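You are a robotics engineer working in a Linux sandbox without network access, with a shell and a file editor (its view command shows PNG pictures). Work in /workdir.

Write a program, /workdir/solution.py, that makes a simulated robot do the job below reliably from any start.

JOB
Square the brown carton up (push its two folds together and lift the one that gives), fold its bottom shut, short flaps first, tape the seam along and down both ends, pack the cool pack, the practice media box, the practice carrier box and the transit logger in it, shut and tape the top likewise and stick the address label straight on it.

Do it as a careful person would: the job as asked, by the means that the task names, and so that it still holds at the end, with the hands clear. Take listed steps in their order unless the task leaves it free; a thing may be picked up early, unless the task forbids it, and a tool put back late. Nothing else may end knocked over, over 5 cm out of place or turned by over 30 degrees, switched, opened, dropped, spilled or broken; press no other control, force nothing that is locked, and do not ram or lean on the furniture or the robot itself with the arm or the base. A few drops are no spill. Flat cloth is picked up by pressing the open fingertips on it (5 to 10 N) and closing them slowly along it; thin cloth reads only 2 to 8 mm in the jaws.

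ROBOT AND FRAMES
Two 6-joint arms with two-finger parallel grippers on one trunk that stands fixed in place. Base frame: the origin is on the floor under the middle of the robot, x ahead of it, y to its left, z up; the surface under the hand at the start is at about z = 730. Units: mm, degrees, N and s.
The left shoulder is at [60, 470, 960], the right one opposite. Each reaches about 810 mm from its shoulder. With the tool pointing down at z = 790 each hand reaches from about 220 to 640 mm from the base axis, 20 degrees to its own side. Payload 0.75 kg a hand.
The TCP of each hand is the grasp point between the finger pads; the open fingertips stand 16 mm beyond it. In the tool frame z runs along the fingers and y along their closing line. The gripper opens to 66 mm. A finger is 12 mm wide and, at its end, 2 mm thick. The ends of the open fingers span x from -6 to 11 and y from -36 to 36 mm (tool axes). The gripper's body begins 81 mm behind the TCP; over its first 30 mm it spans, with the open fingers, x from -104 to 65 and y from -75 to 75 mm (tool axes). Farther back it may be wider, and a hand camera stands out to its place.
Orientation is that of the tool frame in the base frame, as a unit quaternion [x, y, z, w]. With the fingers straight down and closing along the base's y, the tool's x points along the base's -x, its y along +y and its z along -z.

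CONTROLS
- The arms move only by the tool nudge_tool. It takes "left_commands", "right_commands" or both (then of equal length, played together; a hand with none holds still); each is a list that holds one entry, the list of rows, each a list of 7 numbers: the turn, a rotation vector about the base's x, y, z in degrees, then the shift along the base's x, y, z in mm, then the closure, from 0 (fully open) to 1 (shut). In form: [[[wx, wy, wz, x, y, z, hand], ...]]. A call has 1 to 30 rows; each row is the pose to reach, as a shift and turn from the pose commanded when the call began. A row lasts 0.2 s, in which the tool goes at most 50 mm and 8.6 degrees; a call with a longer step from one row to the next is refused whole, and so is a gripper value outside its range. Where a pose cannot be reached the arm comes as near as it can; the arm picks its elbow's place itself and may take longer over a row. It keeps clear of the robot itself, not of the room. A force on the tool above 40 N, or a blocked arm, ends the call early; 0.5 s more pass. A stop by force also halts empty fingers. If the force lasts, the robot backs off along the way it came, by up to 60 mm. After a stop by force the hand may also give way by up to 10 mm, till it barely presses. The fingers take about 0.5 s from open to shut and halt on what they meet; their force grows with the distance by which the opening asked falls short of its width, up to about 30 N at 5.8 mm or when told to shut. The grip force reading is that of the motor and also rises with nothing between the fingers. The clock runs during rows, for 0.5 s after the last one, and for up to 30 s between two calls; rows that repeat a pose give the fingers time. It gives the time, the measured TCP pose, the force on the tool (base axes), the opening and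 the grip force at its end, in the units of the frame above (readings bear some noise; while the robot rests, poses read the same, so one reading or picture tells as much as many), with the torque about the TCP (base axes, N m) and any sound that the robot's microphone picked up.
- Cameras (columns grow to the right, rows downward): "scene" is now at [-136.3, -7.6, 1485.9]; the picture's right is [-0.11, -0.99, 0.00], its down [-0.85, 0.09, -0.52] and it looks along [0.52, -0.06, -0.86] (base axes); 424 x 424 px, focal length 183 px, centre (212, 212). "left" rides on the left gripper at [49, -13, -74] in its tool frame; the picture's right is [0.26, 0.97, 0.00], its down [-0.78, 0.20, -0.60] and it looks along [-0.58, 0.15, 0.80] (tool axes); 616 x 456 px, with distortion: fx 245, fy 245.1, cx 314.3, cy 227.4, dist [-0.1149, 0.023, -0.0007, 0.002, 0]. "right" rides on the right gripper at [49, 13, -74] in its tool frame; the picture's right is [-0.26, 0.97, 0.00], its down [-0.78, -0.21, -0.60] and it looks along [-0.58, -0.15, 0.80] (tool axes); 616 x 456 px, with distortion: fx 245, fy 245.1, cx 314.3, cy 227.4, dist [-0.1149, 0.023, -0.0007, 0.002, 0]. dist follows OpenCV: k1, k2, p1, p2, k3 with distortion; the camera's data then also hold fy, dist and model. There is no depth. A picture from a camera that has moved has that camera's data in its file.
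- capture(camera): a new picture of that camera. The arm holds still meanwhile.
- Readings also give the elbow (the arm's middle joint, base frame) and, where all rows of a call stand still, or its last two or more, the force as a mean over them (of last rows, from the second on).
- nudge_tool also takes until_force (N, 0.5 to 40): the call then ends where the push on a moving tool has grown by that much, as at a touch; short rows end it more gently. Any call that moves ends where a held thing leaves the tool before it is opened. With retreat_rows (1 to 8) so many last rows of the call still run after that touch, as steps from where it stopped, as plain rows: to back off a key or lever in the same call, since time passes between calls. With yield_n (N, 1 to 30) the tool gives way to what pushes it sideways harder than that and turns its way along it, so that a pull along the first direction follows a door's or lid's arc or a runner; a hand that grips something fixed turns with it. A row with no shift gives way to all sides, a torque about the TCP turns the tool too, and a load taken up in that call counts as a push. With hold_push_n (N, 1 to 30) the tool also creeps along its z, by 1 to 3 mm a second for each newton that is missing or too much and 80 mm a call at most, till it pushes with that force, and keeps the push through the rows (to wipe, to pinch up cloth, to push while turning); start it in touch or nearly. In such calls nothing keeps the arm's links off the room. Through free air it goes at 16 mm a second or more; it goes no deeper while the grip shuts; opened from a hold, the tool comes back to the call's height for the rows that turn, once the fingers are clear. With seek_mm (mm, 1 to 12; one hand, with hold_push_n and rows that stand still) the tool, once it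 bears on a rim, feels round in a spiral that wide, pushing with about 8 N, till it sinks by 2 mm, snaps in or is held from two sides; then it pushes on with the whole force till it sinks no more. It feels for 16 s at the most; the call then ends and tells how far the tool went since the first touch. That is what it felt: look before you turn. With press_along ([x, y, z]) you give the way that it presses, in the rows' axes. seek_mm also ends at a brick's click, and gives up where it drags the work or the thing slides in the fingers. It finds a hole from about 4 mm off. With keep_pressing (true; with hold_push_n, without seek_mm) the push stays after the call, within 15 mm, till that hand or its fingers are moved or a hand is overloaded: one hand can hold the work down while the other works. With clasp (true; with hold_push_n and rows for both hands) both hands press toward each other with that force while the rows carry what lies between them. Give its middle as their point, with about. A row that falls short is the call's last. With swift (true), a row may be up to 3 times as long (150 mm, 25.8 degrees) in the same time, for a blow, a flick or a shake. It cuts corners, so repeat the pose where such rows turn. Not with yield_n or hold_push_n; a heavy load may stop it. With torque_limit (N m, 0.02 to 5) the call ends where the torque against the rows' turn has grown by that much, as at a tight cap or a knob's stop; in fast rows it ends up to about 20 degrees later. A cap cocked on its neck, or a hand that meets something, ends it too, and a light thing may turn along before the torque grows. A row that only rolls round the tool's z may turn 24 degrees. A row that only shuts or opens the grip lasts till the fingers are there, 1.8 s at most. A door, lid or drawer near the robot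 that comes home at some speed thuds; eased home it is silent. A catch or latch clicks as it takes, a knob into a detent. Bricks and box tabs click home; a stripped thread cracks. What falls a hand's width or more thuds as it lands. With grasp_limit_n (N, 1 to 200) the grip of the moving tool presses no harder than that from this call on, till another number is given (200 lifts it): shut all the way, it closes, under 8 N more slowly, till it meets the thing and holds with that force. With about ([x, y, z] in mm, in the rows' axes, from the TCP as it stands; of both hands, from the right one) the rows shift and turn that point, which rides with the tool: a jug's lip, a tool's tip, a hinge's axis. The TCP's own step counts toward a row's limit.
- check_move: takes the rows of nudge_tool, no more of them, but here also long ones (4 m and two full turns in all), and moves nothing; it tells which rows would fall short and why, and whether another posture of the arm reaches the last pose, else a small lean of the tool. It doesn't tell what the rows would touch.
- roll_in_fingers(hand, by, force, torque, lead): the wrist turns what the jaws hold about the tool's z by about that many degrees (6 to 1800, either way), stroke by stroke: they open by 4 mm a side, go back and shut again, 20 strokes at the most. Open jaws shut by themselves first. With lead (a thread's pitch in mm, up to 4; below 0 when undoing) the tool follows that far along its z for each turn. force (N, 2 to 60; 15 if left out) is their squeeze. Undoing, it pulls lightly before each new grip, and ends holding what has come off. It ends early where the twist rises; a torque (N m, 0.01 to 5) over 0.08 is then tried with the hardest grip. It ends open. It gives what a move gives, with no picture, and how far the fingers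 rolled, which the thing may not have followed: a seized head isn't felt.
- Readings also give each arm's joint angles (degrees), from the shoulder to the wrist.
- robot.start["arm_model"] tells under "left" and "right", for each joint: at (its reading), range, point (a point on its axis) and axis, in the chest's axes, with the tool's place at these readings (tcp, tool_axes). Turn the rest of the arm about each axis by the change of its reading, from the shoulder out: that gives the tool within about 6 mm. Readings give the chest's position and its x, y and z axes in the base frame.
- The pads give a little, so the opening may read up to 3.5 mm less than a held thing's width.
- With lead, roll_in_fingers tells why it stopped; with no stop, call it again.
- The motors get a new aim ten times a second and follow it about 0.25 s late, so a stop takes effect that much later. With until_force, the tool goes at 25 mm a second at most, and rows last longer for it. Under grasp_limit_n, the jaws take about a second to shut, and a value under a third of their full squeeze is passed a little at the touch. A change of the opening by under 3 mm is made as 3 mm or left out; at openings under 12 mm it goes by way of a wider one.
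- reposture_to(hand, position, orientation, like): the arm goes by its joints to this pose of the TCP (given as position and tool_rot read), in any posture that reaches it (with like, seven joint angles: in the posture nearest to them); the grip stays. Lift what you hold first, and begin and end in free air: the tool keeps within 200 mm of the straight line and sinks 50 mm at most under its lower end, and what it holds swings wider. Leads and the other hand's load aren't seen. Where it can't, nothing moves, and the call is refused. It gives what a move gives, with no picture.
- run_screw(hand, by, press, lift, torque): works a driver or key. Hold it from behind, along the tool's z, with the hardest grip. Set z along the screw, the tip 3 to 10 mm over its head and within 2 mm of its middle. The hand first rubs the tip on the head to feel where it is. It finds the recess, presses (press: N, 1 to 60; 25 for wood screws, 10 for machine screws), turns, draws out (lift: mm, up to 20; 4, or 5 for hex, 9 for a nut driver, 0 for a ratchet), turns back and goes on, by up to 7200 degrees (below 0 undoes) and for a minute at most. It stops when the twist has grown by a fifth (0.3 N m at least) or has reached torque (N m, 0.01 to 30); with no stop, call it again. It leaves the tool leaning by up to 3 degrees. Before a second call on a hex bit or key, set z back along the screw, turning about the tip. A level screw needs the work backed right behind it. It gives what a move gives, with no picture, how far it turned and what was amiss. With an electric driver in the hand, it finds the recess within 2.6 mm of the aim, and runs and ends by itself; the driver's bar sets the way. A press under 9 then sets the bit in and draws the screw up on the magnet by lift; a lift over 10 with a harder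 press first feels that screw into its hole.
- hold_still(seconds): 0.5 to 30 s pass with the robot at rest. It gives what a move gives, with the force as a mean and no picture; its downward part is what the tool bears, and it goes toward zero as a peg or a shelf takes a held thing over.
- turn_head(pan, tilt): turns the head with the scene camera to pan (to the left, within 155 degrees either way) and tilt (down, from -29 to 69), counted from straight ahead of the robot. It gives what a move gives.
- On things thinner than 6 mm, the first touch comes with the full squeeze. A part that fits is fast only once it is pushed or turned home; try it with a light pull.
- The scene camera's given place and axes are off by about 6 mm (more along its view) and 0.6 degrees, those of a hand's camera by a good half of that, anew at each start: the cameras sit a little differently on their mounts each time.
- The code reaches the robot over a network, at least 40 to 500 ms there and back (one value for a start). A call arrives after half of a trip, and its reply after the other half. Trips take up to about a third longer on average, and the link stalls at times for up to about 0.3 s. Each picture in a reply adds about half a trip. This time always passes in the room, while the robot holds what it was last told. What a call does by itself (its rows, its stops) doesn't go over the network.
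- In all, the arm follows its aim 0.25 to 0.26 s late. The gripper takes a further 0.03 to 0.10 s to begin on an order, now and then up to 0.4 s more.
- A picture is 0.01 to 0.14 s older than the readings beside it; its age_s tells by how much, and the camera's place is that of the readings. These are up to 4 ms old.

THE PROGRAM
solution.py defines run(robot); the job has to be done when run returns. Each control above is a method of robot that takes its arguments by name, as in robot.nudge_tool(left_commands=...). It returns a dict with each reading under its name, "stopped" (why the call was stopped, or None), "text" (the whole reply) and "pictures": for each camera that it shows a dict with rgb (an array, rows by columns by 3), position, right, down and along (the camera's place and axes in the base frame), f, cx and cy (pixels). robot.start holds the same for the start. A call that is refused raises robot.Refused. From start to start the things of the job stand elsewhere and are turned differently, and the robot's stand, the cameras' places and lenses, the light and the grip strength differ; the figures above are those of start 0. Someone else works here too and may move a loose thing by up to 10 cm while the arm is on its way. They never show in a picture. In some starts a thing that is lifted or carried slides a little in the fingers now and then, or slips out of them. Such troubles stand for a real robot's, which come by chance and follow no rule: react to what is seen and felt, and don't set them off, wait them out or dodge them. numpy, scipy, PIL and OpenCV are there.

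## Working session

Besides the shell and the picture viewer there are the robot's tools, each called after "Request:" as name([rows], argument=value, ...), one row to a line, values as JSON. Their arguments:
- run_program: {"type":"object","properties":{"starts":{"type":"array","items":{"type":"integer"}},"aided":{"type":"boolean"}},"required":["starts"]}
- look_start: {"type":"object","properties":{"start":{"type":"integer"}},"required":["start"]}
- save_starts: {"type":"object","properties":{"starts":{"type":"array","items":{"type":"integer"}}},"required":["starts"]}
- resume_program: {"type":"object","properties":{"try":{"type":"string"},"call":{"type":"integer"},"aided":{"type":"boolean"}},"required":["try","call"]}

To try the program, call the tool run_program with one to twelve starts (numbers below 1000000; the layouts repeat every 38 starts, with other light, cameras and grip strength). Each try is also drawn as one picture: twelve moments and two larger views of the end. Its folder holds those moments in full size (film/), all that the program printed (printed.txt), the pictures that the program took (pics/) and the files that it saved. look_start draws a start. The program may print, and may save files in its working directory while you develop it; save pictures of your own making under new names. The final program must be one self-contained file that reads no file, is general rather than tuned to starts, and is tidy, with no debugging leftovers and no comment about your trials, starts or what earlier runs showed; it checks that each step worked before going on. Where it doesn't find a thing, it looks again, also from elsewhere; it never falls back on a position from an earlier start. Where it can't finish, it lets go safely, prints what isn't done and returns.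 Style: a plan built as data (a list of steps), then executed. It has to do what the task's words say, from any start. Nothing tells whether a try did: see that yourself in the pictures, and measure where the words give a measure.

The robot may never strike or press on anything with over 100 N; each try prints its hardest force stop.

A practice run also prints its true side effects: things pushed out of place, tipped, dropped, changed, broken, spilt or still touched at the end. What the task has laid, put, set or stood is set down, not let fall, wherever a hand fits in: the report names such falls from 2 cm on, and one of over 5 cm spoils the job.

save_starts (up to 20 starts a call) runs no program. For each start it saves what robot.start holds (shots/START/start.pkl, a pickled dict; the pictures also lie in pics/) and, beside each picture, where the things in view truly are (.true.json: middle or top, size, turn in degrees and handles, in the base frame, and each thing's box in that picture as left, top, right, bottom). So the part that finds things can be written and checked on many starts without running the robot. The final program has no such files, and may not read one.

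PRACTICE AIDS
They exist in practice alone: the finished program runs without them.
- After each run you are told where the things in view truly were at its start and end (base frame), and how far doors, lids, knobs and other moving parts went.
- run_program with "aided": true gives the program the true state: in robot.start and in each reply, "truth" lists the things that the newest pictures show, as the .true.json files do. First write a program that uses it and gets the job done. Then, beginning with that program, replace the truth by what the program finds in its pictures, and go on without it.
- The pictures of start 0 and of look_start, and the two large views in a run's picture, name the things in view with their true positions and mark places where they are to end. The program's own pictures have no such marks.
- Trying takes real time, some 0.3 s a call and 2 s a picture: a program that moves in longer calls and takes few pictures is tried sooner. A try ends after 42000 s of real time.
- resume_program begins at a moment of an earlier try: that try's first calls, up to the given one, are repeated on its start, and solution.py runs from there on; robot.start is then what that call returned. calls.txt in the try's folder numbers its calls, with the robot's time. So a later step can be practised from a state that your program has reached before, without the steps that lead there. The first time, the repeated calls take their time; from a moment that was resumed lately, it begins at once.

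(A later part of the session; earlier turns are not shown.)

```bash
cd /workdir && cat src/h_tape.py
```

```text
# ---------------------------------------------------------------- taping

TAPING_SPOT = Place(402, -120, 16)
GUN_GRIP, GUN_ROLLER, GUN_WEIGHT = vec(46, 0, 29), vec(230, -33, 29), vec(125, 10, 29)
GUN_HOLD = rot_y(-4) @ DOWN
GUN_ALOFT = vec(32, 0, 118, -115, 108, -25)
GUN_YAWS = 14, 17  # the wrist can follow the whole seam only between these
WALL = HALF_LENGTH + 12  # where the roller's axis is when it touches an end wall


class HeldGun:
    """How the tape gun sits in the right hand, and the poses that bring its roller to the carton."""

    def __init__(self, job):
        self.job, self.arm = job, job.rig.right
        self.slip = (0.0, 0.0)
        self.overhang = 0.0

    def in_tool(self, points, slip, overhang=0.0):
        return (points - GUN_GRIP + X * overhang) @ rotation((0, *slip)).T @ GUN_HOLD

    def measure(self):
        """See by the roll's hub how far the gun has turned in the fingers."""
        def model(*slip):
            return [hub._replace(faces=self.in_tool(hub.faces, slip) @ self.arm.now.R.T + self.arm.now.p)]

        hub, views = GUN.parts[0], self.job.rig.look(self.arm)
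        (pitch, yaw), agreement = max((fit(model, (pitch, 0), (3, 1), views, pull=2, size=400) for pitch in (1, 10)),
                                      key=lambda result: result[1])
        self.slip = pitch, np.clip(yaw, -1.5, 1.5)
        if agreement < 0.3 or not 15 < self.arm.gap < 27 or abs(pitch) > 12:
            raise Trouble("the tape gun has slipped")

    def at(self, y, z, heading, force=(0, 0)):
        """The roller at y along the seam and z above it, the gun's head turned from straight down toward y."""
        c, s = cos_sin(heading)
        lid = self.job.box.lid
        R = rot_z(np.clip(lid.yaw, *GUN_YAWS) - lid.yaw) @ frame(-X, (0, s, -c)) @ GUN_HOLD
        return {self.arm: lid.pose((0, y, z), R, self.in_tool(GUN_ROLLER, self.slip, self.overhang), (0, *force), SHUT)}

    def roller(self):
        return self.job.box.lid.local(self.arm.now.p + self.arm.now.R @ self.in_tool(GUN_ROLLER, self.slip, self.overhang))

    def roll(self, *marks):
        """Roll along the top by way of marks (y, heading). The pressure is reckoned anew from the height felt at each."""
        for y, heading in marks:
            _, felt, z = self.roller()
            z = np.clip(z, 6, 20)
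            self.job.rig.move(self.at(y, z, heading, (1.5, -9)), speed=5, turn=2)
            if self.roller()[1] < (felt + y) / 2 - 6:
                raise Trouble("the roller is caught")


def gun_way(job, place):
    """Stations by which the gun leaves the table. It is tipped onto its head, for held level it would swivel in the fingers."""
    arm, blocks = job.rig.right, job.obstacles()

    def tipped(angle, aside):
        c, s = cos_sin(angle)
        foot = place.toward(Place(min(place.x - 30, 305), place.y + aside, 0), angle / 60)
        return foot.pose(GUN_GRIP * (1, 1, c) + Z * 210 * s, rot_y(angle) @ GUN_HOLD, grip=SHUT)

    def room(way):
        return min(block.gap(arm.surface(pose)) for pose in way[3:] for block in blocks)

    way = max(([tipped(angle, aside) for angle in range(4, 61, 8)] for aside in range(-30, 76, 15)), key=room)
    return [{arm: pose} for pose in (*way, way[-1].shifted((-80, 0, 82)), arm.pose(GUN_ALOFT, SHUT))]


def take_gun(job):
    rig, arm = job.rig, job.rig.right

    def hand(place, lift=0.0):
        return {arm: place.pose(GUN_GRIP + Z * lift, GUN_HOLD, grip=closure(38))}

    place = job.approach(GUN, *(lambda place, lift=lift: hand(place, lift) for lift in (95, 42, 0)), within=1.5)
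    if arm.miss() > 6:
        raise Trouble("the fingers do not get down round the tape gun's handle")
    pose = arm.goal
    rig.move({arm: pose.gripping(SHUT)}, hold=3)
    del job.places[GUN]
    job.held[arm] = GUN, place, pose
    gun = HeldGun(job)
    gun.measure()
    arm.carried = gun.in_tool(np.vstack([skin(*block, pitch=45) for block in GUN.bulk]), gun.slip)
    arm.load = (4.5, gun.in_tool(GUN_WEIGHT, gun.slip))
    *tipping, aloft = gun_way(job, place)
    rig.move(*tipping, speed=11, turn=3)
    job.travel(aloft, speed=14, turn=4)
    return gun


def put_back(job, arm):
    thing, place, pose = job.held[arm]
    way = gun_way(job, place)[::-1] if thing is GUN else [{arm: pose.shifted(Z * 65).gripping(SHUT)}]
    for station in way[:2]:
        job.travel(station, speed=16, turn=4)
    job.rig.move(*way[2:], speed=11, turn=3)
    set_down(job, arm, pose)
    job.places[thing] = place


def bare_spots(box, views):
    """The spots along the seam and down both ends where the card shows no stronger colour than beside them."""
    scene, left, right = views
    spots = [(scene, y, 0) for y in range(-102, 103, 12)]
    spots += [(view, side * HALF_LENGTH, -depth) for view, side in ((left, 1), (right, -1)) for depth in (12, 22, 32, 40)]

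    def saturation(view, xs, y, z):
        pixels = view.project(box.lid.world([(side * x, y, z) for x in xs for side in (1, -1)]))
        return np.median(cv2.remap(colours(view)[1], pixels[None].astype(np.float32), None, cv2.INTER_LINEAR))

    return [(y, z) for view, y, z in spots if saturation(view, (8, 12, 16), y, z) < 1.2 * saturation(view, (33, 38, 43), y, z)]


def tape_seam(job):
    """The left hand holds the flaps shut while the right one runs the gun up one end, along the seam and down the other."""
    rig, (left, right) = job.rig, job.rig.arms

    def astride(box, z, press=0.0):
        middle = FLAP / 2 * (cos_sin(box.near)[1] - cos_sin(box.far)[1]) * min(z / 50, 1)
        return {left: box.lid.tip((middle, 70, z), rot_z(-8) @ sideways(left, 28), -Z * press)}

    def on_far_flap(z, press=0.0):
        return {left: job.box.lid.tip((60, 92, z), rot_z(-42) @ sideways(left, 68), -Z * press, SHUT)}

    slide_box(job, TAPING_SPOT, 12)
    job.park(right)
    box = job.approach(None, lambda box: astride(box, 95))
    rig.move(astride(box, 62), speed=20)
    rig.settle(left, tries=2)
    rig.move(astride(box, 0, 10), speed=6)
    job.box = box._replace(**dict.fromkeys(FLAPS, 90))
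    job.see_box()
    gun = take_gun(job)
    job.travel(gun.at(-145, 55, 3), speed=14, turn=3.5)
    gun.measure()
    job.see_box()

    rig.move(gun.at(-WALL - 16, -52, 3), speed=12, turn=3)
    rig.settle(right, within=3, tries=2)
    rig.move(gun.at(2 - WALL, -52, 3, (8, 0)), speed=3)
    rig.move(gun.at(2 - WALL, -6, 3, (8, 0)), speed=4)
    rig.move(gun.at(-WALL - 3, 10, 3, (3, 1)), gun.at(-WALL, 26, 3), gun.at(-101, 26, 3), speed=5)
    gun.measure()
    rig.move(gun.at(-101, 24, 3), speed=5)
    rig.settle(right, tries=2)
    rig.move(gun.at(-101, 12, 3, (0.5, -8)), speed=3)
    gun.roll((-100, 3), (-65, 0))
    gun.overhang = np.clip(gun.roller()[2] - 12, -10, 15)
    gun.roll((-25, -5))

    rig.move(astride(job.box, 45), speed=6)
    rig.move(on_far_flap(35), speed=15)
    rig.settle(left, tries=2)
    rig.move(on_far_flap(0, 12), speed=5)
    job.see_box()
    gun.roll((-24, -5), (20, -10), (60, -15), (88, -24), (108, -32))
    rig.move(gun.at(119, 11, -38, (1.5, -7)), speed=3, turn=2)
    rig.move(gun.at(WALL + 3, 8, -46, (1, -3)), speed=3, turn=2)
    rig.move(gun.at(WALL + 7, 1, -56), speed=3, turn=2)
    rig.settle(right, within=3, tries=2)
    rig.move(gun.at(WALL - 2, 2, -56, (-2, 0)), speed=3)
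    rig.move(gun.at(WALL - 6, 7, -56, (-7, 0)), speed=3)
    for z in (-15, -38, -60):
        rig.move(gun.at(WALL - 6, z, -56, (-7, -1)), speed=4)
    for heading, out in ((-41, -6), (-34, -5), (-27, -2)):
        rig.move(gun.at(WALL + out, -62, heading, (-7, 0)), speed=3, turn=2)
    rig.move(gun.at(WALL + 14, -55, -38), gun.at(WALL + 14, 45, -38), gun.at(0, 70, -10), gun.at(-145, 60, 3), speed=14, turn=3)
    rig.move(on_far_flap(50), speed=8)
    put_back(job, right)
    views = inspect(job)
    if bare_spots(job.box, views):
        raise Trouble("the tape has gaps")
    job.box = job.box._replace(**dict.fromkeys(FLAPS, 90))
```

```bash
cd /workdir && cat src/e_see.py src/f_job.py
```

```text
# ---------------------------------------------------------------- finding things in pictures

TINTS = {"brown": (4, 0.085), "pale orange": (4, 0.085), "orange": (0, 0.16), "yellow": (27, 0.14), "pale green": (110, 0.04),
         "green": (110, 0.13), "blue": (-179, 0.14)}  # hue, and the saturation from which it counts
BURNT = 246
# A part's faces show its cue, but for so many last ones, the holes. Print or blur may hide all but the share that is due.
Part = namedtuple("Part", "cue weight faces holes due", defaults=(0, 1.0))


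def channels(view):
    """Red, green and blue relative to the table. Where brown or blue is burnt out, its likely colour is restored."""
    rgb = cv2.GaussianBlur(view.rgb.astype(np.float32), (0, 0), 0.6)
    (r, g, b), (burnt_r, burnt_g, burnt_b) = np.moveaxis(rgb / view.camera.white, 2, 0), np.moveaxis(rgb > BURNT, 2, 0)
    brown = burnt_r & (0.4 * g < b) & (b < 0.82 * g)
    g = np.where(brown & burnt_g, np.maximum(g, 1.5 * b), g)
    r = np.where(brown, np.maximum(r, 1.25 * g), r)
    b = np.where(burnt_b & (r < 0.7 * g), np.maximum(b, 1.45 * g), b)
    return np.float32([r, g, b])


def colours(view):
    """Hue, saturation and relative brightness of each pixel."""
    if "colours" not in view.maps:
        r, g, b = channels(view)
        u, v, level = r - b, (2 * g - r - b) / 3 ** 0.5, np.maximum(np.maximum(r, g), b)
        light = float(np.percentile(level[::4, ::4], 88) * (1 + 0.6 * (view.rgb[::4, ::4] > BURNT).mean()))
        view.maps["colours"] = bearing(v, u), np.hypot(u, v) / (r + g + b + 0.02), level / light
    return view.maps["colours"]


def evidence(view, cue):
    """For each pixel: 1 where it shows the cue, -1 where it doesn't, 0 where it is too dark to tell."""
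    if cue not in view.maps:
        hue, saturation, level = colours(view)
        lit, burnt = np.clip((level - 0.38) / 0.15, 0, 1), view.rgb > BURNT
        if cue == "light":
            shown = np.clip((level - 0.65) / 0.25, -1, 1)
        elif cue == "print":
            detail = cv2.morphologyEx(level, cv2.MORPH_BLACKHAT, np.ones((7, 7)))
            shown = np.clip(cv2.blur(detail, (7, 7)) / 0.04 - 1, np.where(burnt[..., 2], -0.1, -0.6), 1) * lit
        else:
            centre, half = TINTS[cue]
            if "orange" in cue:
                hue = np.where(burnt[..., 0], hue - np.clip(hue, 0, 30), hue)
            if "pale" in cue:
                lit = lit * ~burnt[..., 1]
            kin = np.clip((24 - abs((hue - centre + 180) % 360 - 180)) / 10, 0, 1)
            shown = np.clip((saturation * kin - half) / min(half, 0.14), -1, 1)
            shown = shown * np.where(shown > 0, np.clip((level - 0.1) / 0.1, 0, 1), lit)
        doubtful = "orange" in cue and view.camera.white.max() > BURNT
        view.maps[cue] = np.float32(shown * (0.3 if doubtful else 1))
    return view.maps[cue]


def table_colour(view):
    """The colour of white: the table's or, if that is burnt out, that of the greys in the picture."""
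    pixels = view.project(skin((280, -560, TABLE), (620, 420, TABLE), 10)).round().astype(int)
    pixels = pixels[((pixels >= 0) & (pixels < view.rgb.shape[1::-1])).all(1)]
    samples = view.rgb[pixels[:, 1], pixels[:, 0]].astype(float)
    white = np.median(samples[samples.min(1) >= np.percentile(samples.min(1), 70)], axis=0)
    if white.max() < BURNT:
        return white
    greys = view.rgb[(view.rgb.max(2) < BURNT) & (view.rgb.min(2) > 30)].astype(float)
    return 300 * np.median(greys / greys.mean(1, keepdims=True), axis=0)


def outline(faces, pieces=4):
    """The faces with more points along their sides, so that they can bend with the lens."""
    shares = np.arange(pieces)[:, None] / pieces
    return (faces[:, :, None] * (1 - shares) + np.roll(faces, -1, 1)[:, :, None] * shares).reshape(len(faces), -1, 3)


class Window:
    """The evidence for a part in the region of one view where it may be."""

    def __init__(self, view, part, slack, size):
        self.view = view
        self.signs = [1] * (len(part.faces) - part.holes) + [-1] * part.holes
        points = part.faces.reshape(-1, 3)
        distance = np.linalg.norm(points - view.p, axis=1).mean()
        pixels = view.project((points[:, None] + corners((-slack, -slack, 0), (slack, slack, slack))).reshape(-1, 3))
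        shape = view.rgb.shape[1::-1]
        self.low, high = (np.clip(edge, 0, shape).astype(int) for edge in (pixels.min(0), pixels.max(0) + 1))
        self.usable = (high - self.low).min() > 6 and (points.mean(0) - view.p) @ view.R[:, 2] > 20
        if self.usable:
            region = evidence(view, part.cue)[self.low[1]:high[1], self.low[0]:high[0]]
            extent = np.maximum((high - self.low) * size // (high - self.low).max(), 2)
            self.evidence, self.zoom = cv2.resize(region, tuple(extent.tolist())), extent / (high - self.low)
            self.weight = part.weight * min(distance / view.K[0, 0], 1.6) ** 2 / self.zoom.prod()

    def cover(self, faces):
        pixels = (self.view.project(faces.reshape(-1, 3)) + 0.5 - self.low) * self.zoom - 0.5
        mask = np.zeros(self.evidence.shape, np.float32)
        for polygon, sign in zip((np.clip(pixels, -3000, 3000) * 16).astype(np.int32).reshape(len(faces), -1, 2), self.signs):
            cv2.fillPoly(mask, [polygon], sign, shift=4)
        return mask

    def score(self, faces):
        return self.weight * cv2.sumElems(self.cover(faces) * self.evidence)[0]


def fit(model, guess, steps, views, pull=0.0, size=260):
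    """The parameters with which the model's parts cover their cues best, and the share of the worst one that agrees.

    The search starts with the given steps; pull is what a step away from the guess costs, in square mm.
    """
    guess, steps = vec(*guess), vec(*steps)
    windows = [[window for window in (Window(view, part, 15 + 3 * steps[0], size) for view in views) if window.usable]
               for part in model(*guess)]

    def score(values):
        outlines = [outline(part.faces) for part in model(*values)]
        return (sum(window.score(faces) for faces, group in zip(outlines, windows) for window in group)
                - pull * abs((values - guess) / np.maximum(steps, 1e-9)).sum())

    best, top = guess, score(guess)
    for scale in (1, 0.5, 0.25, 0.12, 0.06):
        for _ in range(8):
            before = best
            for step in np.diag(steps * scale)[steps > 0]:
                for trial in (best + step, best - step):
                    value = score(trial)
                    if value > top:
                        best, top = trial, value
                        break
            if best is before:
                break
            value = score(2 * best - before)
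            if value > top:
                best, top = 2 * best - before, value
    shares = []
    for part, group in zip(model(*best), windows):
        for sign in (1, -1)[:1 + bool(part.holes)]:
            votes = [sign * window.weight * window.evidence[window.cover(outline(part.faces)) == sign] for window in group]
            shares.append(sum(vote.clip(0).sum() for vote in votes) / (part.due * sum(abs(vote).sum() for vote in votes) + 40))
    return best, min(shares)


def in_reach(x):
    return (210 < x) & (x < 675)


def search(thing, views):
    """The few places on the table where a thing's outline, seen from above, matches the views best."""
    cell = 4.0
    xs, ys = np.arange(140, 720, cell), np.arange(*thing.y_range, cell)
    grid = np.stack(np.meshgrid(xs, ys), -1).reshape(-1, 2)
    scores = np.ones((len(thing.yaws), 1)) * in_reach(grid[:, 0])
    for part in thing.parts:
        points = np.column_stack([grid, np.full(len(grid), TABLE + part.faces[..., 2].max())])
        plan = sum(cv2.remap(evidence(view, part.cue), view.project(points).reshape(len(ys), -1, 2).astype(np.float32),
                             None, cv2.INTER_LINEAR).clip(0) for view in views)
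        half = int(np.linalg.norm(part.faces[..., :2], axis=2).max() / cell) + 1.5
        for score, yaw in zip(scores, thing.yaws):
            stamp = np.zeros((int(8 * half),) * 2, np.float32)
            for left, face in zip(range(len(part.faces), 0, -1), part.faces @ rot_z(yaw).T):
                cv2.fillPoly(stamp, [((face[:, :2] / cell + half) * 4).astype(np.int32)], 1 if left > part.holes else -1)
            stamp = cv2.resize(stamp, None, fx=0.25, fy=0.25, interpolation=cv2.INTER_AREA)
            match = cv2.filter2D(plan, -1, stamp / stamp.clip(0).sum(), borderType=cv2.BORDER_CONSTANT).ravel()
            score *= (0.1 + match.clip(0)) ** (1 / len(thing.parts))
    enough = 0.6 * scores.max()
    for _ in range(5):
        turn, spot = np.unravel_index(scores.argmax(), scores.shape)
        if scores[turn, spot] >= enough:
            yield (*grid[spot], thing.yaws[turn])
        alike = cos_sin(np.subtract(thing.yaws, thing.yaws[turn]))[0] > 0
        scores[np.ix_(alike, np.linalg.norm(grid - grid[spot], axis=1) < 60)] = -np.inf


def locate(thing, views, last=None):
    """The place of a thing that lies on the table, or None. Where it was last seen has the benefit of the doubt."""
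    def rated(guess, pull=0.0, credit=1.0):
        (x, y, yaw), agreement = fit(thing.model, guess, (5, 5, 5), views, pull, size=170)
        if last and np.hypot(x - last.x, y - last.y) > 150:
            credit = 0.8
        return credit * agreement * in_reach(x) * (thing in ITEMS or abs(yaw) < 75), Place(x, y, yaw)

    fits = [rated(guess) for guess in search(thing, views)] + ([rated(last[:3], 12, 1.15)] if last else [])
    if thing in ITEMS:
        fits += [rated(vec(0, 0, turn) + max(fits)[1][:3]) for turn in (90, 180)]
    agreement, place = max(fits)
    return place if agreement > thing.likeness else None


# ---------------------------------------------------------------- what the things look like

def rectangle(x0, x1, y0, y1, z):
    return np.array([[(x0, y0, z), (x1, y0, z), (x1, y1, z), (x0, y1, z)]], float)


def cuboid(x0, x1, y0, y1, z0, z1):
    low, high = rectangle(x0, x1, y0, y1, z0)[0], rectangle(x0, x1, y0, y1, z1)[0]
    return np.array([high, *([low[k - 1], low[k], high[k], high[k - 1]] for k in range(4))])


def disc(x, y, z, radius):
    c, s = cos_sin(np.arange(0, 360, 22.5))
    return np.column_stack([x + radius * c, y + radius * s, np.full(len(c), z)])[None]


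class Thing:
    """A rigid thing on the table: its looks, its bulk (pairs of corners), and where and how turned to seek it."""

    likeness = 0.62

    def __init__(self, name, parts, bulk, y_range, yaws):
        self.name, self.parts, self.bulk, self.y_range, self.yaws = name, parts, bulk, y_range, yaws

    def model(self, *place):
        return [part._replace(faces=Place(*place).world(part.faces)) for part in self.parts]

    def blocks(self, place):
        return [Block(place, low, high) for low, high in self.bulk]


class Item(Thing):
    """A thing to pack: a block of one tint, or with a printed white top that has a stripe along one side."""

    likeness = 0.36

    def __init__(self, name, length, width, height, tint, stripe=None):
        self.length, self.width, self.height = length, width, height
        x, y = length / 2, width / 2
        parts = [Part(tint, 1, cuboid(1 - x, x - 1, 1 - y, y - 1, 0, height - 1))]
        if stripe:
            parts = [Part(stripe, 0.7, rectangle(2 - x, x - 2, 0.54 * y, y - 2, height), due=0.45),
                     Part(tint, 0.5, np.vstack([parts[0].faces[::2], rectangle(2 - x, x - 2, 2 - y, 0.54 * y, height)]), 1),
                     Part("print", 0.3, rectangle(-0.7 * x, 0.7 * x, -0.6 * y, 0.3 * y, height))]
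        super().__init__(name, parts, [((-x, -y, 0), (x, y, height))], (-60, 680), range(0, 360 if stripe else 180, 12))


COOL_PACK = Item("cool pack", 100, 54, 24, "blue")
MEDIA_BOX = Item("practice media box", 90, 54, 38, "pale green", "green")
CARRIER_BOX = Item("practice carrier box", 100, 40, 26, "pale orange", "orange")
LOGGER = Item("transit logger", 68, 40, 18, "yellow")
ITEMS = COOL_PACK, MEDIA_BOX, CARRIER_BOX, LOGGER
GUN = Thing("tape gun", [Part("blue", 1, disc(126, 26.5, 55, 36)), Part("blue", 1, cuboid(-59, 64, -9, 9, 16, 43))],
            [((-62, -11, 0), (70, 11, 45)), ((70, -28, 0), (178, 80, 58)), ((178, -48, 0), (244, 25, 56))],
            (-720, -100), range(-56, 57, 8))
LABEL = Thing("address label",
              [Part("blue", 2, rectangle(41, 57, -38, 38, 76), due=0.7), Part("print", 0.5, rectangle(-48, -30, -24, 24, 76), due=0.7),
               Part("light", 0.5, np.vstack([rectangle(-25, 41, -38, 38, 76), rectangle(-25, 82, 38, 58, 76),
                                             rectangle(-25, 82, -58, -38, 76), rectangle(60, 82, -38, 38, 76)]), 3)],
              [((-34, -60, 0), (85, 60, 75))], (-860, -300), range(-60, 61, 10))
FLAT = Thing("flat carton", [Part("brown", 1, np.vstack([cuboid(-124, 124, -257, -38, 3, 11), cuboid(-122, 122, -38, 108, 2, 7)]))],
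             [((-125, -258, 0), (125, 110, 13))], (-520, 420), range(-60, 61, 6))

HALF_WIDTH, HALF_LENGTH, HALF_HEIGHT, FLAP = 78.5, 113.5, 50.75, 74.0
FLAPS = "near", "far", "left", "right"
ON_FLAPS, ON_BOTTOM = 126.0, 52.5  # height of the carton's middle


class Box(namedtuple("Box", "x y yaw z pitch shear near far left right skirt")):
    """The opened carton: its middle, its turn about its own y, its upper flaps' folds, and its lower half's length."""

    @property
    def middle(self):
        return Place(*self[:4])

    @property
    def rim(self):
        return Place(self.x, self.y, self.yaw, self.z + HALF_HEIGHT)

    @property
    def lid(self):
        return Place(self.x, self.y, self.yaw, self.z + ON_BOTTOM)

    def faces(self):
        across, along = rot_z(self.shear) @ X * HALF_WIDTH, Y * HALF_LENGTH
        faces = []
        for middle, half, fold, top in ((-across, along, self.near, 51), (across, -along, self.far, 51),
                                        (along, across, self.left, 47), (-along, -across, self.right, 47)):
            c, s = cos_sin(fold)
            edge = np.array([middle - half, middle + half]) + Z * top
            faces.append([*edge, *(edge[::-1] - Z * (top + self.skirt))])
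            faces.append([*edge, *(edge[::-1] + FLAP * (c * Z + s * unit(np.cross(half, Z))))])
        return np.array(faces) @ rot_y(self.pitch).T

    def block(self):
        points = self.faces().reshape(-1, 3)
        return Block(self.middle, points.min(0), points.max(0))

    def fitted(self, views, **steps):
        """The carton as the views show it, with its place and the named figures free, and how well it agrees."""
        def model(*values):
            return [Part("brown", 1, Place(*values[:4]).world(Box(*values).faces()))]

        box, steps = self, [{"x": 8, "y": 8, "yaw": 4, **steps}.get(field, 0) for field in self._fields]
        for _ in range(5):
            values, agreement = fit(model, box, steps, views, pull=6)
            box, before = Box(*values), box
            if box.middle.distance(before.middle) < 15:
                break
        return box, agreement


# ---------------------------------------------------------------- what is known, and keeping it up to date

LEAFLET_ZONE = Block(ROOM, (665, -420, 0), (999, 330, 275))
CALIBRATION_POSTURES = (((55, 10, 60, 5, 80, 45), (50, -10, 60, -20, 85, 95)),
                        ((50, -10, 125, -40, 45, -20), (60, -5, 140, -95, 70, 45)),
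                        ((35, 5, 70, 0, 65, -10), (55, 0, 130, -65, 60, 60)),
                        ((15, -20, 125, 45, 35, -10), (40, 15, 70, -20, 45, 55)),
                        ((-10, -20, 110, 70, 80, 15), (10, -15, 80, 0, 70, 25)),
                        ((-5, 5, 60, 55, 105, 20), (10, -25, 120, 55, 70, 20)))
LOOKOUTS = {"left": (((330, 380, 1080), (430, 280, 740)), ((400, 290, 1100), (470, 110, 740)), ((380, 520, 1060), (400, 450, 740))),
            "right": (((330, -470, 1080), (420, -440, 760)), ((400, -380, 1100), (450, -260, 740)), ((360, -620, 1060), (380, -580, 780)))}


class Job:
    """The robot, and where the things are."""

    def __init__(self, robot):
        self.rig = Rig(robot)
        self.places = {}
        self.box = None
        self.held = {}  # for each arm that holds something, how to put it down again
        self.moved_aside = set()
        self.attempt = 0
        self.flat_spot = self.folding_spot = self.table_edge = None

    def obstacles(self, but=None):
        blocks = [block for thing, place in self.places.items() if thing is not but for block in thing.blocks(place)]
        return [LEAFLET_ZONE, *blocks] + ([self.box.block()] if self.box else [])

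    def travel(self, station, **pace):
        self.rig.travel(station, self.obstacles(), **pace)

    def park(self, *arms, lookout=0):
        poses = {arm: camera_at(arm, *np.array(LOOKOUTS[arm.name][lookout]), Y * arm.side) for arm in arms}
        self.travel({arm: pose.gripping(SHUT if arm in self.held else OPEN) for arm, pose in poses.items()})

    def find(self, thing, *arms, retreat=()):
        """Look for a thing from where the hands are and, if need be, from elsewhere."""
        for lookout in (None, 1, 2, 0):
            if lookout == 1:
                self.rig.move(*retreat, speed=20)
            if lookout is not None:
                self.park(*arms, lookout=lookout)
            place = locate(thing, self.rig.look("scene", *arms), self.places.get(thing))
            if place:
                turns = round((place.yaw - self.places.get(thing, place).yaw) / 180)
                self.places[thing] = place._replace(yaw=place.yaw - 180 * turns)
                return self.places[thing]
        raise Trouble(f"the {thing.name} is not to be seen")

    def see_box(self, **steps):
        box, agreement = self.box.fitted(self.rig.look("scene", *(arm for arm in self.rig.arms if arm not in self.held)), **steps)
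        if agreement < 0.85:
            raise Trouble("the carton does not stand as it should")
        self.box = box
        return box

    def approach(self, thing, *stations, within=2.0, **steps):
        """Go up to a thing (None is the opened carton) by way of stations, each a function of the thing's place.

        The thing is looked at from each station. If it has been moved, the hands go back and begin anew.
        """
        for _ in range(5):
            trail = []
            for station in stations:
                before = self.places[thing] if thing else self.box
                poses = station(before)
                if trail:
                    self.rig.move(poses, speed=20 if len(trail) == 1 else 10)
                else:
                    self.travel(poses)
                now = self.find(thing, *poses, retreat=trail[::-1]) if thing else self.see_box(**steps)
                there = all(norm(arm.goal.p - pose.p) < 20 for arm, pose in poses.items())
                if not there or Place(*now[:3]).distance(Place(*before[:3])) > (12 if trail else 25):
                    break
                if trail:
                    if any(arm.miss() > 12 for arm in poses):
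                        raise Trouble("something is in the hands' way")
                    self.rig.settle(*poses, within=within, tries=2)
                trail.append(poses)
            else:
                return now
            if there:
                self.rig.move(*trail[::-1], speed=20)
        raise Trouble("things keep moving")


def survey(job):
    rig = job.rig
    views = rig.look(*rig.arms)
    for postures in CALIBRATION_POSTURES:
        rig.travel({arm: arm.pose(vec(*q), OPEN) for arm, q in zip(rig.arms, postures)}, [])
        views += rig.look(*rig.arms)
    half_view = bearing(200, rig.robot.start["pictures"]["scene"]["f"])
    rig.read(rig.robot.turn_head(pan=-5, tilt=float(71 - half_view)))  # the lens resolves best near its edge
    job.park(*rig.arms)
    views += rig.look("scene", *rig.arms)
    if calibrate(list(rig.cameras.values()), views) > 0.6:
        raise Trouble("the cameras do not agree")
    for arm in rig.arms:
        arm.read(rig.reply)
        arm.start_afresh(OPEN)
    for view in views[-3:]:
        view.camera.white = table_colour(view)
    for thing, arm in [(FLAT, rig.left), (GUN, rig.right), (LABEL, rig.right), *((item, rig.left) for item in ITEMS)]:
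        job.places[thing] = locate(thing, [view for view in views[-3:] if view.camera.arm in (arm, None)]) or job.find(thing, arm)
    choose_spots(job)


def choose_spots(job):
    roll = job.places[GUN].world((124, 27, 0))
    job.flat_spot = Place(390, max(roll[1] + 363, -45), 0)
    job.folding_spot = Place(365, max(job.flat_spot.y - 25, -40), 3)
    job.table_edge = max(job.places[item].y + item.width / 2 for item in ITEMS) + 35


# ---------------------------------------------------------------- handling the things to pack

Grasp = namedtuple("Grasp", "turn lean offset")  # about the vertical, about the closing line, and along the item


def hand_on(item, place, grasp, roll=0.0):
    R = rot_y(roll) @ rot_x(-grasp.lean) @ rot_z(-90) @ DOWN
    point = (0, grasp.offset, min(max(item.height, 22), 32))
    return place._replace(yaw=place.yaw + grasp.turn).pose(point, R, grip=closure(item.width + 14))


def easiest(job, item, choices):
    """Of pairs of place and grasp, the one that leaves the left hand most room: that room, the pair, the hand's pose."""
    arm, blocks, rated = job.rig.left, job.obstacles(but=item), []
    for (place, grasp), roll in itertools.product(choices, (0, 12, -12)):
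        pose = hand_on(item, place, grasp, roll)
        points = hand_points(pose.grip) @ pose.R.T + pose.p
        reach = min(min(arm.margin(q), q[4] - 14) for q in (arm.joints(pose), arm.joints(pose.shifted(Z * 75)))) - 3
        room = min(8, reach, STAND_PLATE.gap(points) - 28, *(block.gap(points) + 3 for block in blocks))
        rated.append((room - 0.3 * abs(roll) - 0.05 * abs(grasp.lean) + 0.01 * reach, room, place, grasp, pose))
    return max(rated, key=lambda entry: entry[0])[1:]


def pick(job, item, grasps):
    """Take an item off the table with the left hand. Gives the grasp used."""
    rig, arm = job.rig, job.rig.left
    chosen = []

    def above(place):
        _, _, grasp, pose = easiest(job, item, [(place, grasp) for grasp in grasps])
        chosen.append(grasp)
        return {arm: pose.shifted(Z * 75)}

    def lower(by):
        return lambda place: {arm: easiest(job, item, [(place, chosen[-1])])[3].shifted(Z * by)}

    place = job.approach(item, above, lower(32), lower(0))
    pose = arm.goal
    rig.move({arm: pose.gripping(SHUT)}, hold=4, grasp_limit_n=10)
    check_hold(arm, item)
    del job.places[item]
    job.held[arm] = item, place, pose
    arm.carried = (place.world(corners(*item.bulk[0])) - pose.p) @ pose.R
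    arm.load = (1.0, ZERO)
    rig.move({arm: arm.goal.shifted(Z * 75)}, speed=15)
    check_hold(arm, item)
    return chosen[-1]


def check_hold(arm, item):
    if not -6 < arm.gap - item.width < 4:
        raise Trouble(f"the {item.name} is not squarely in the fingers")


def set_down(job, arm, pose):
    """Lower what the hand holds from just above the pose, let go and rise."""
    rig = job.rig
    rig.move({arm: pose.shifted(Z * 14).gripping(SHUT)}, speed=14)
    rig.settle(arm, tries=2)
    rig.move({arm: pose.gripping(SHUT)}, speed=5)
    del job.held[arm]
    arm.carried, arm.load = np.zeros((0, 3)), (0.0, ZERO)
    rig.move({arm: pose}, hold=2, grasp_limit_n=200)
    rig.move({arm: pose.shifted(Z * 75)}, speed=18)


def footprint(item, place):
    return place.world(skin(*item.bulk[0], pitch=25))


def move_aside(job, item, keep_clear):
    """Put an item on a free and handy part of the table."""
    others = job.obstacles(but=item)

    def room(place):
        points = footprint(item, place)
        gaps = [min(block.gap(points) for block in others) - 18, min(block.gap(points) for block in keep_clear),
                job.table_edge - points[:, 1].max(), points[:, 0].min() - 270]
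        return min(*gaps, 20) + 0.1 * min(gaps[0], 40) - 0.01 * abs(place.x - 420)

    spots = itertools.product(range(310, 571, 20), range(230, int(job.table_edge), 15), (0, 45, 90, 135))
    spots = sorted(itertools.starmap(Place, spots), key=room)[-4:]
    grasp = pick(job, item, [Grasp(turn, lean, 0) for turn in (90, -90) for lean in (0, 15, -15, 30, -30)])
    _, spot, _, pose = easiest(job, item, [(spot._replace(yaw=spot.yaw + turn), grasp) for spot in spots for turn in (0, 180)])
    job.travel({job.rig.left: pose.shifted(Z * 65).gripping(SHUT)}, speed=30)
    check_hold(job.rig.left, item)
    set_down(job, job.rig.left, pose)
    job.places[item] = spot
    job.moved_aside.add(item)


def working_room(job):
    """Where the carton and the left hand need to be."""
    y = job.flat_spot.y
    return [Block(ROOM, (0, -300, -50), (540, max(y + 175, 200), 300)), Block(ROOM, (0, -300, 28), (500, y + 310, 300)),
            Block(ROOM, (305, -300, 16), (420, job.folding_spot.y + 275, 300))]


def clear_room(job):
    keep_clear = working_room(job) + [Block(place, (-135, -258, -50), (135, 120, 99)) for place in sliding_way(job)[1:]]
    for item in sorted(ITEMS, key=lambda item: -item.height):
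        depth = -min(block.gap(footprint(item, job.places[item])) for block in keep_clear)
        if depth > (25 if item in job.moved_aside else 4):
            move_aside(job, item, keep_clear)


def pack(job, item, y, floor, lean, offset):
    """Put an item into the carton, y along it and floor above the table."""
    rig, arm = job.rig, job.rig.left
    grasps = [Grasp(turn, lean, offset) for turn in (90, -90)]
    if item not in job.places:
        job.find(item, arm)
    if easiest(job, item, [(job.places[item], grasp) for grasp in grasps])[0] < 0:
        move_aside(job, item, working_room(job)[:1])
    pick(job, item, grasps)

    def inside(box, lift=0.0, tip=0.0):
        pose = hand_on(item, Place(*box.middle.world((0, y, 0))[:2], box.yaw, floor), Grasp(0, lean + tip, offset))
        return pose.shifted(Z * lift).gripping(SHUT) if lift else pose

    over = 222 - floor
    box = job.approach(None, lambda box: {arm: inside(box, over, 12)}, near=8, far=8)
    check_hold(arm, item)
    rig.move({arm: inside(box, over - 45, 4)}, speed=20)
    rig.settle(arm)
    rig.move({arm: inside(box, 60)}, speed=20)
    pose = inside(box)
    set_down(job, arm, pose)
    rig.move({arm: inside(box, over - 45, 4).gripping(pose.grip)}, {arm: inside(box, over, 12).gripping(pose.grip)})
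```

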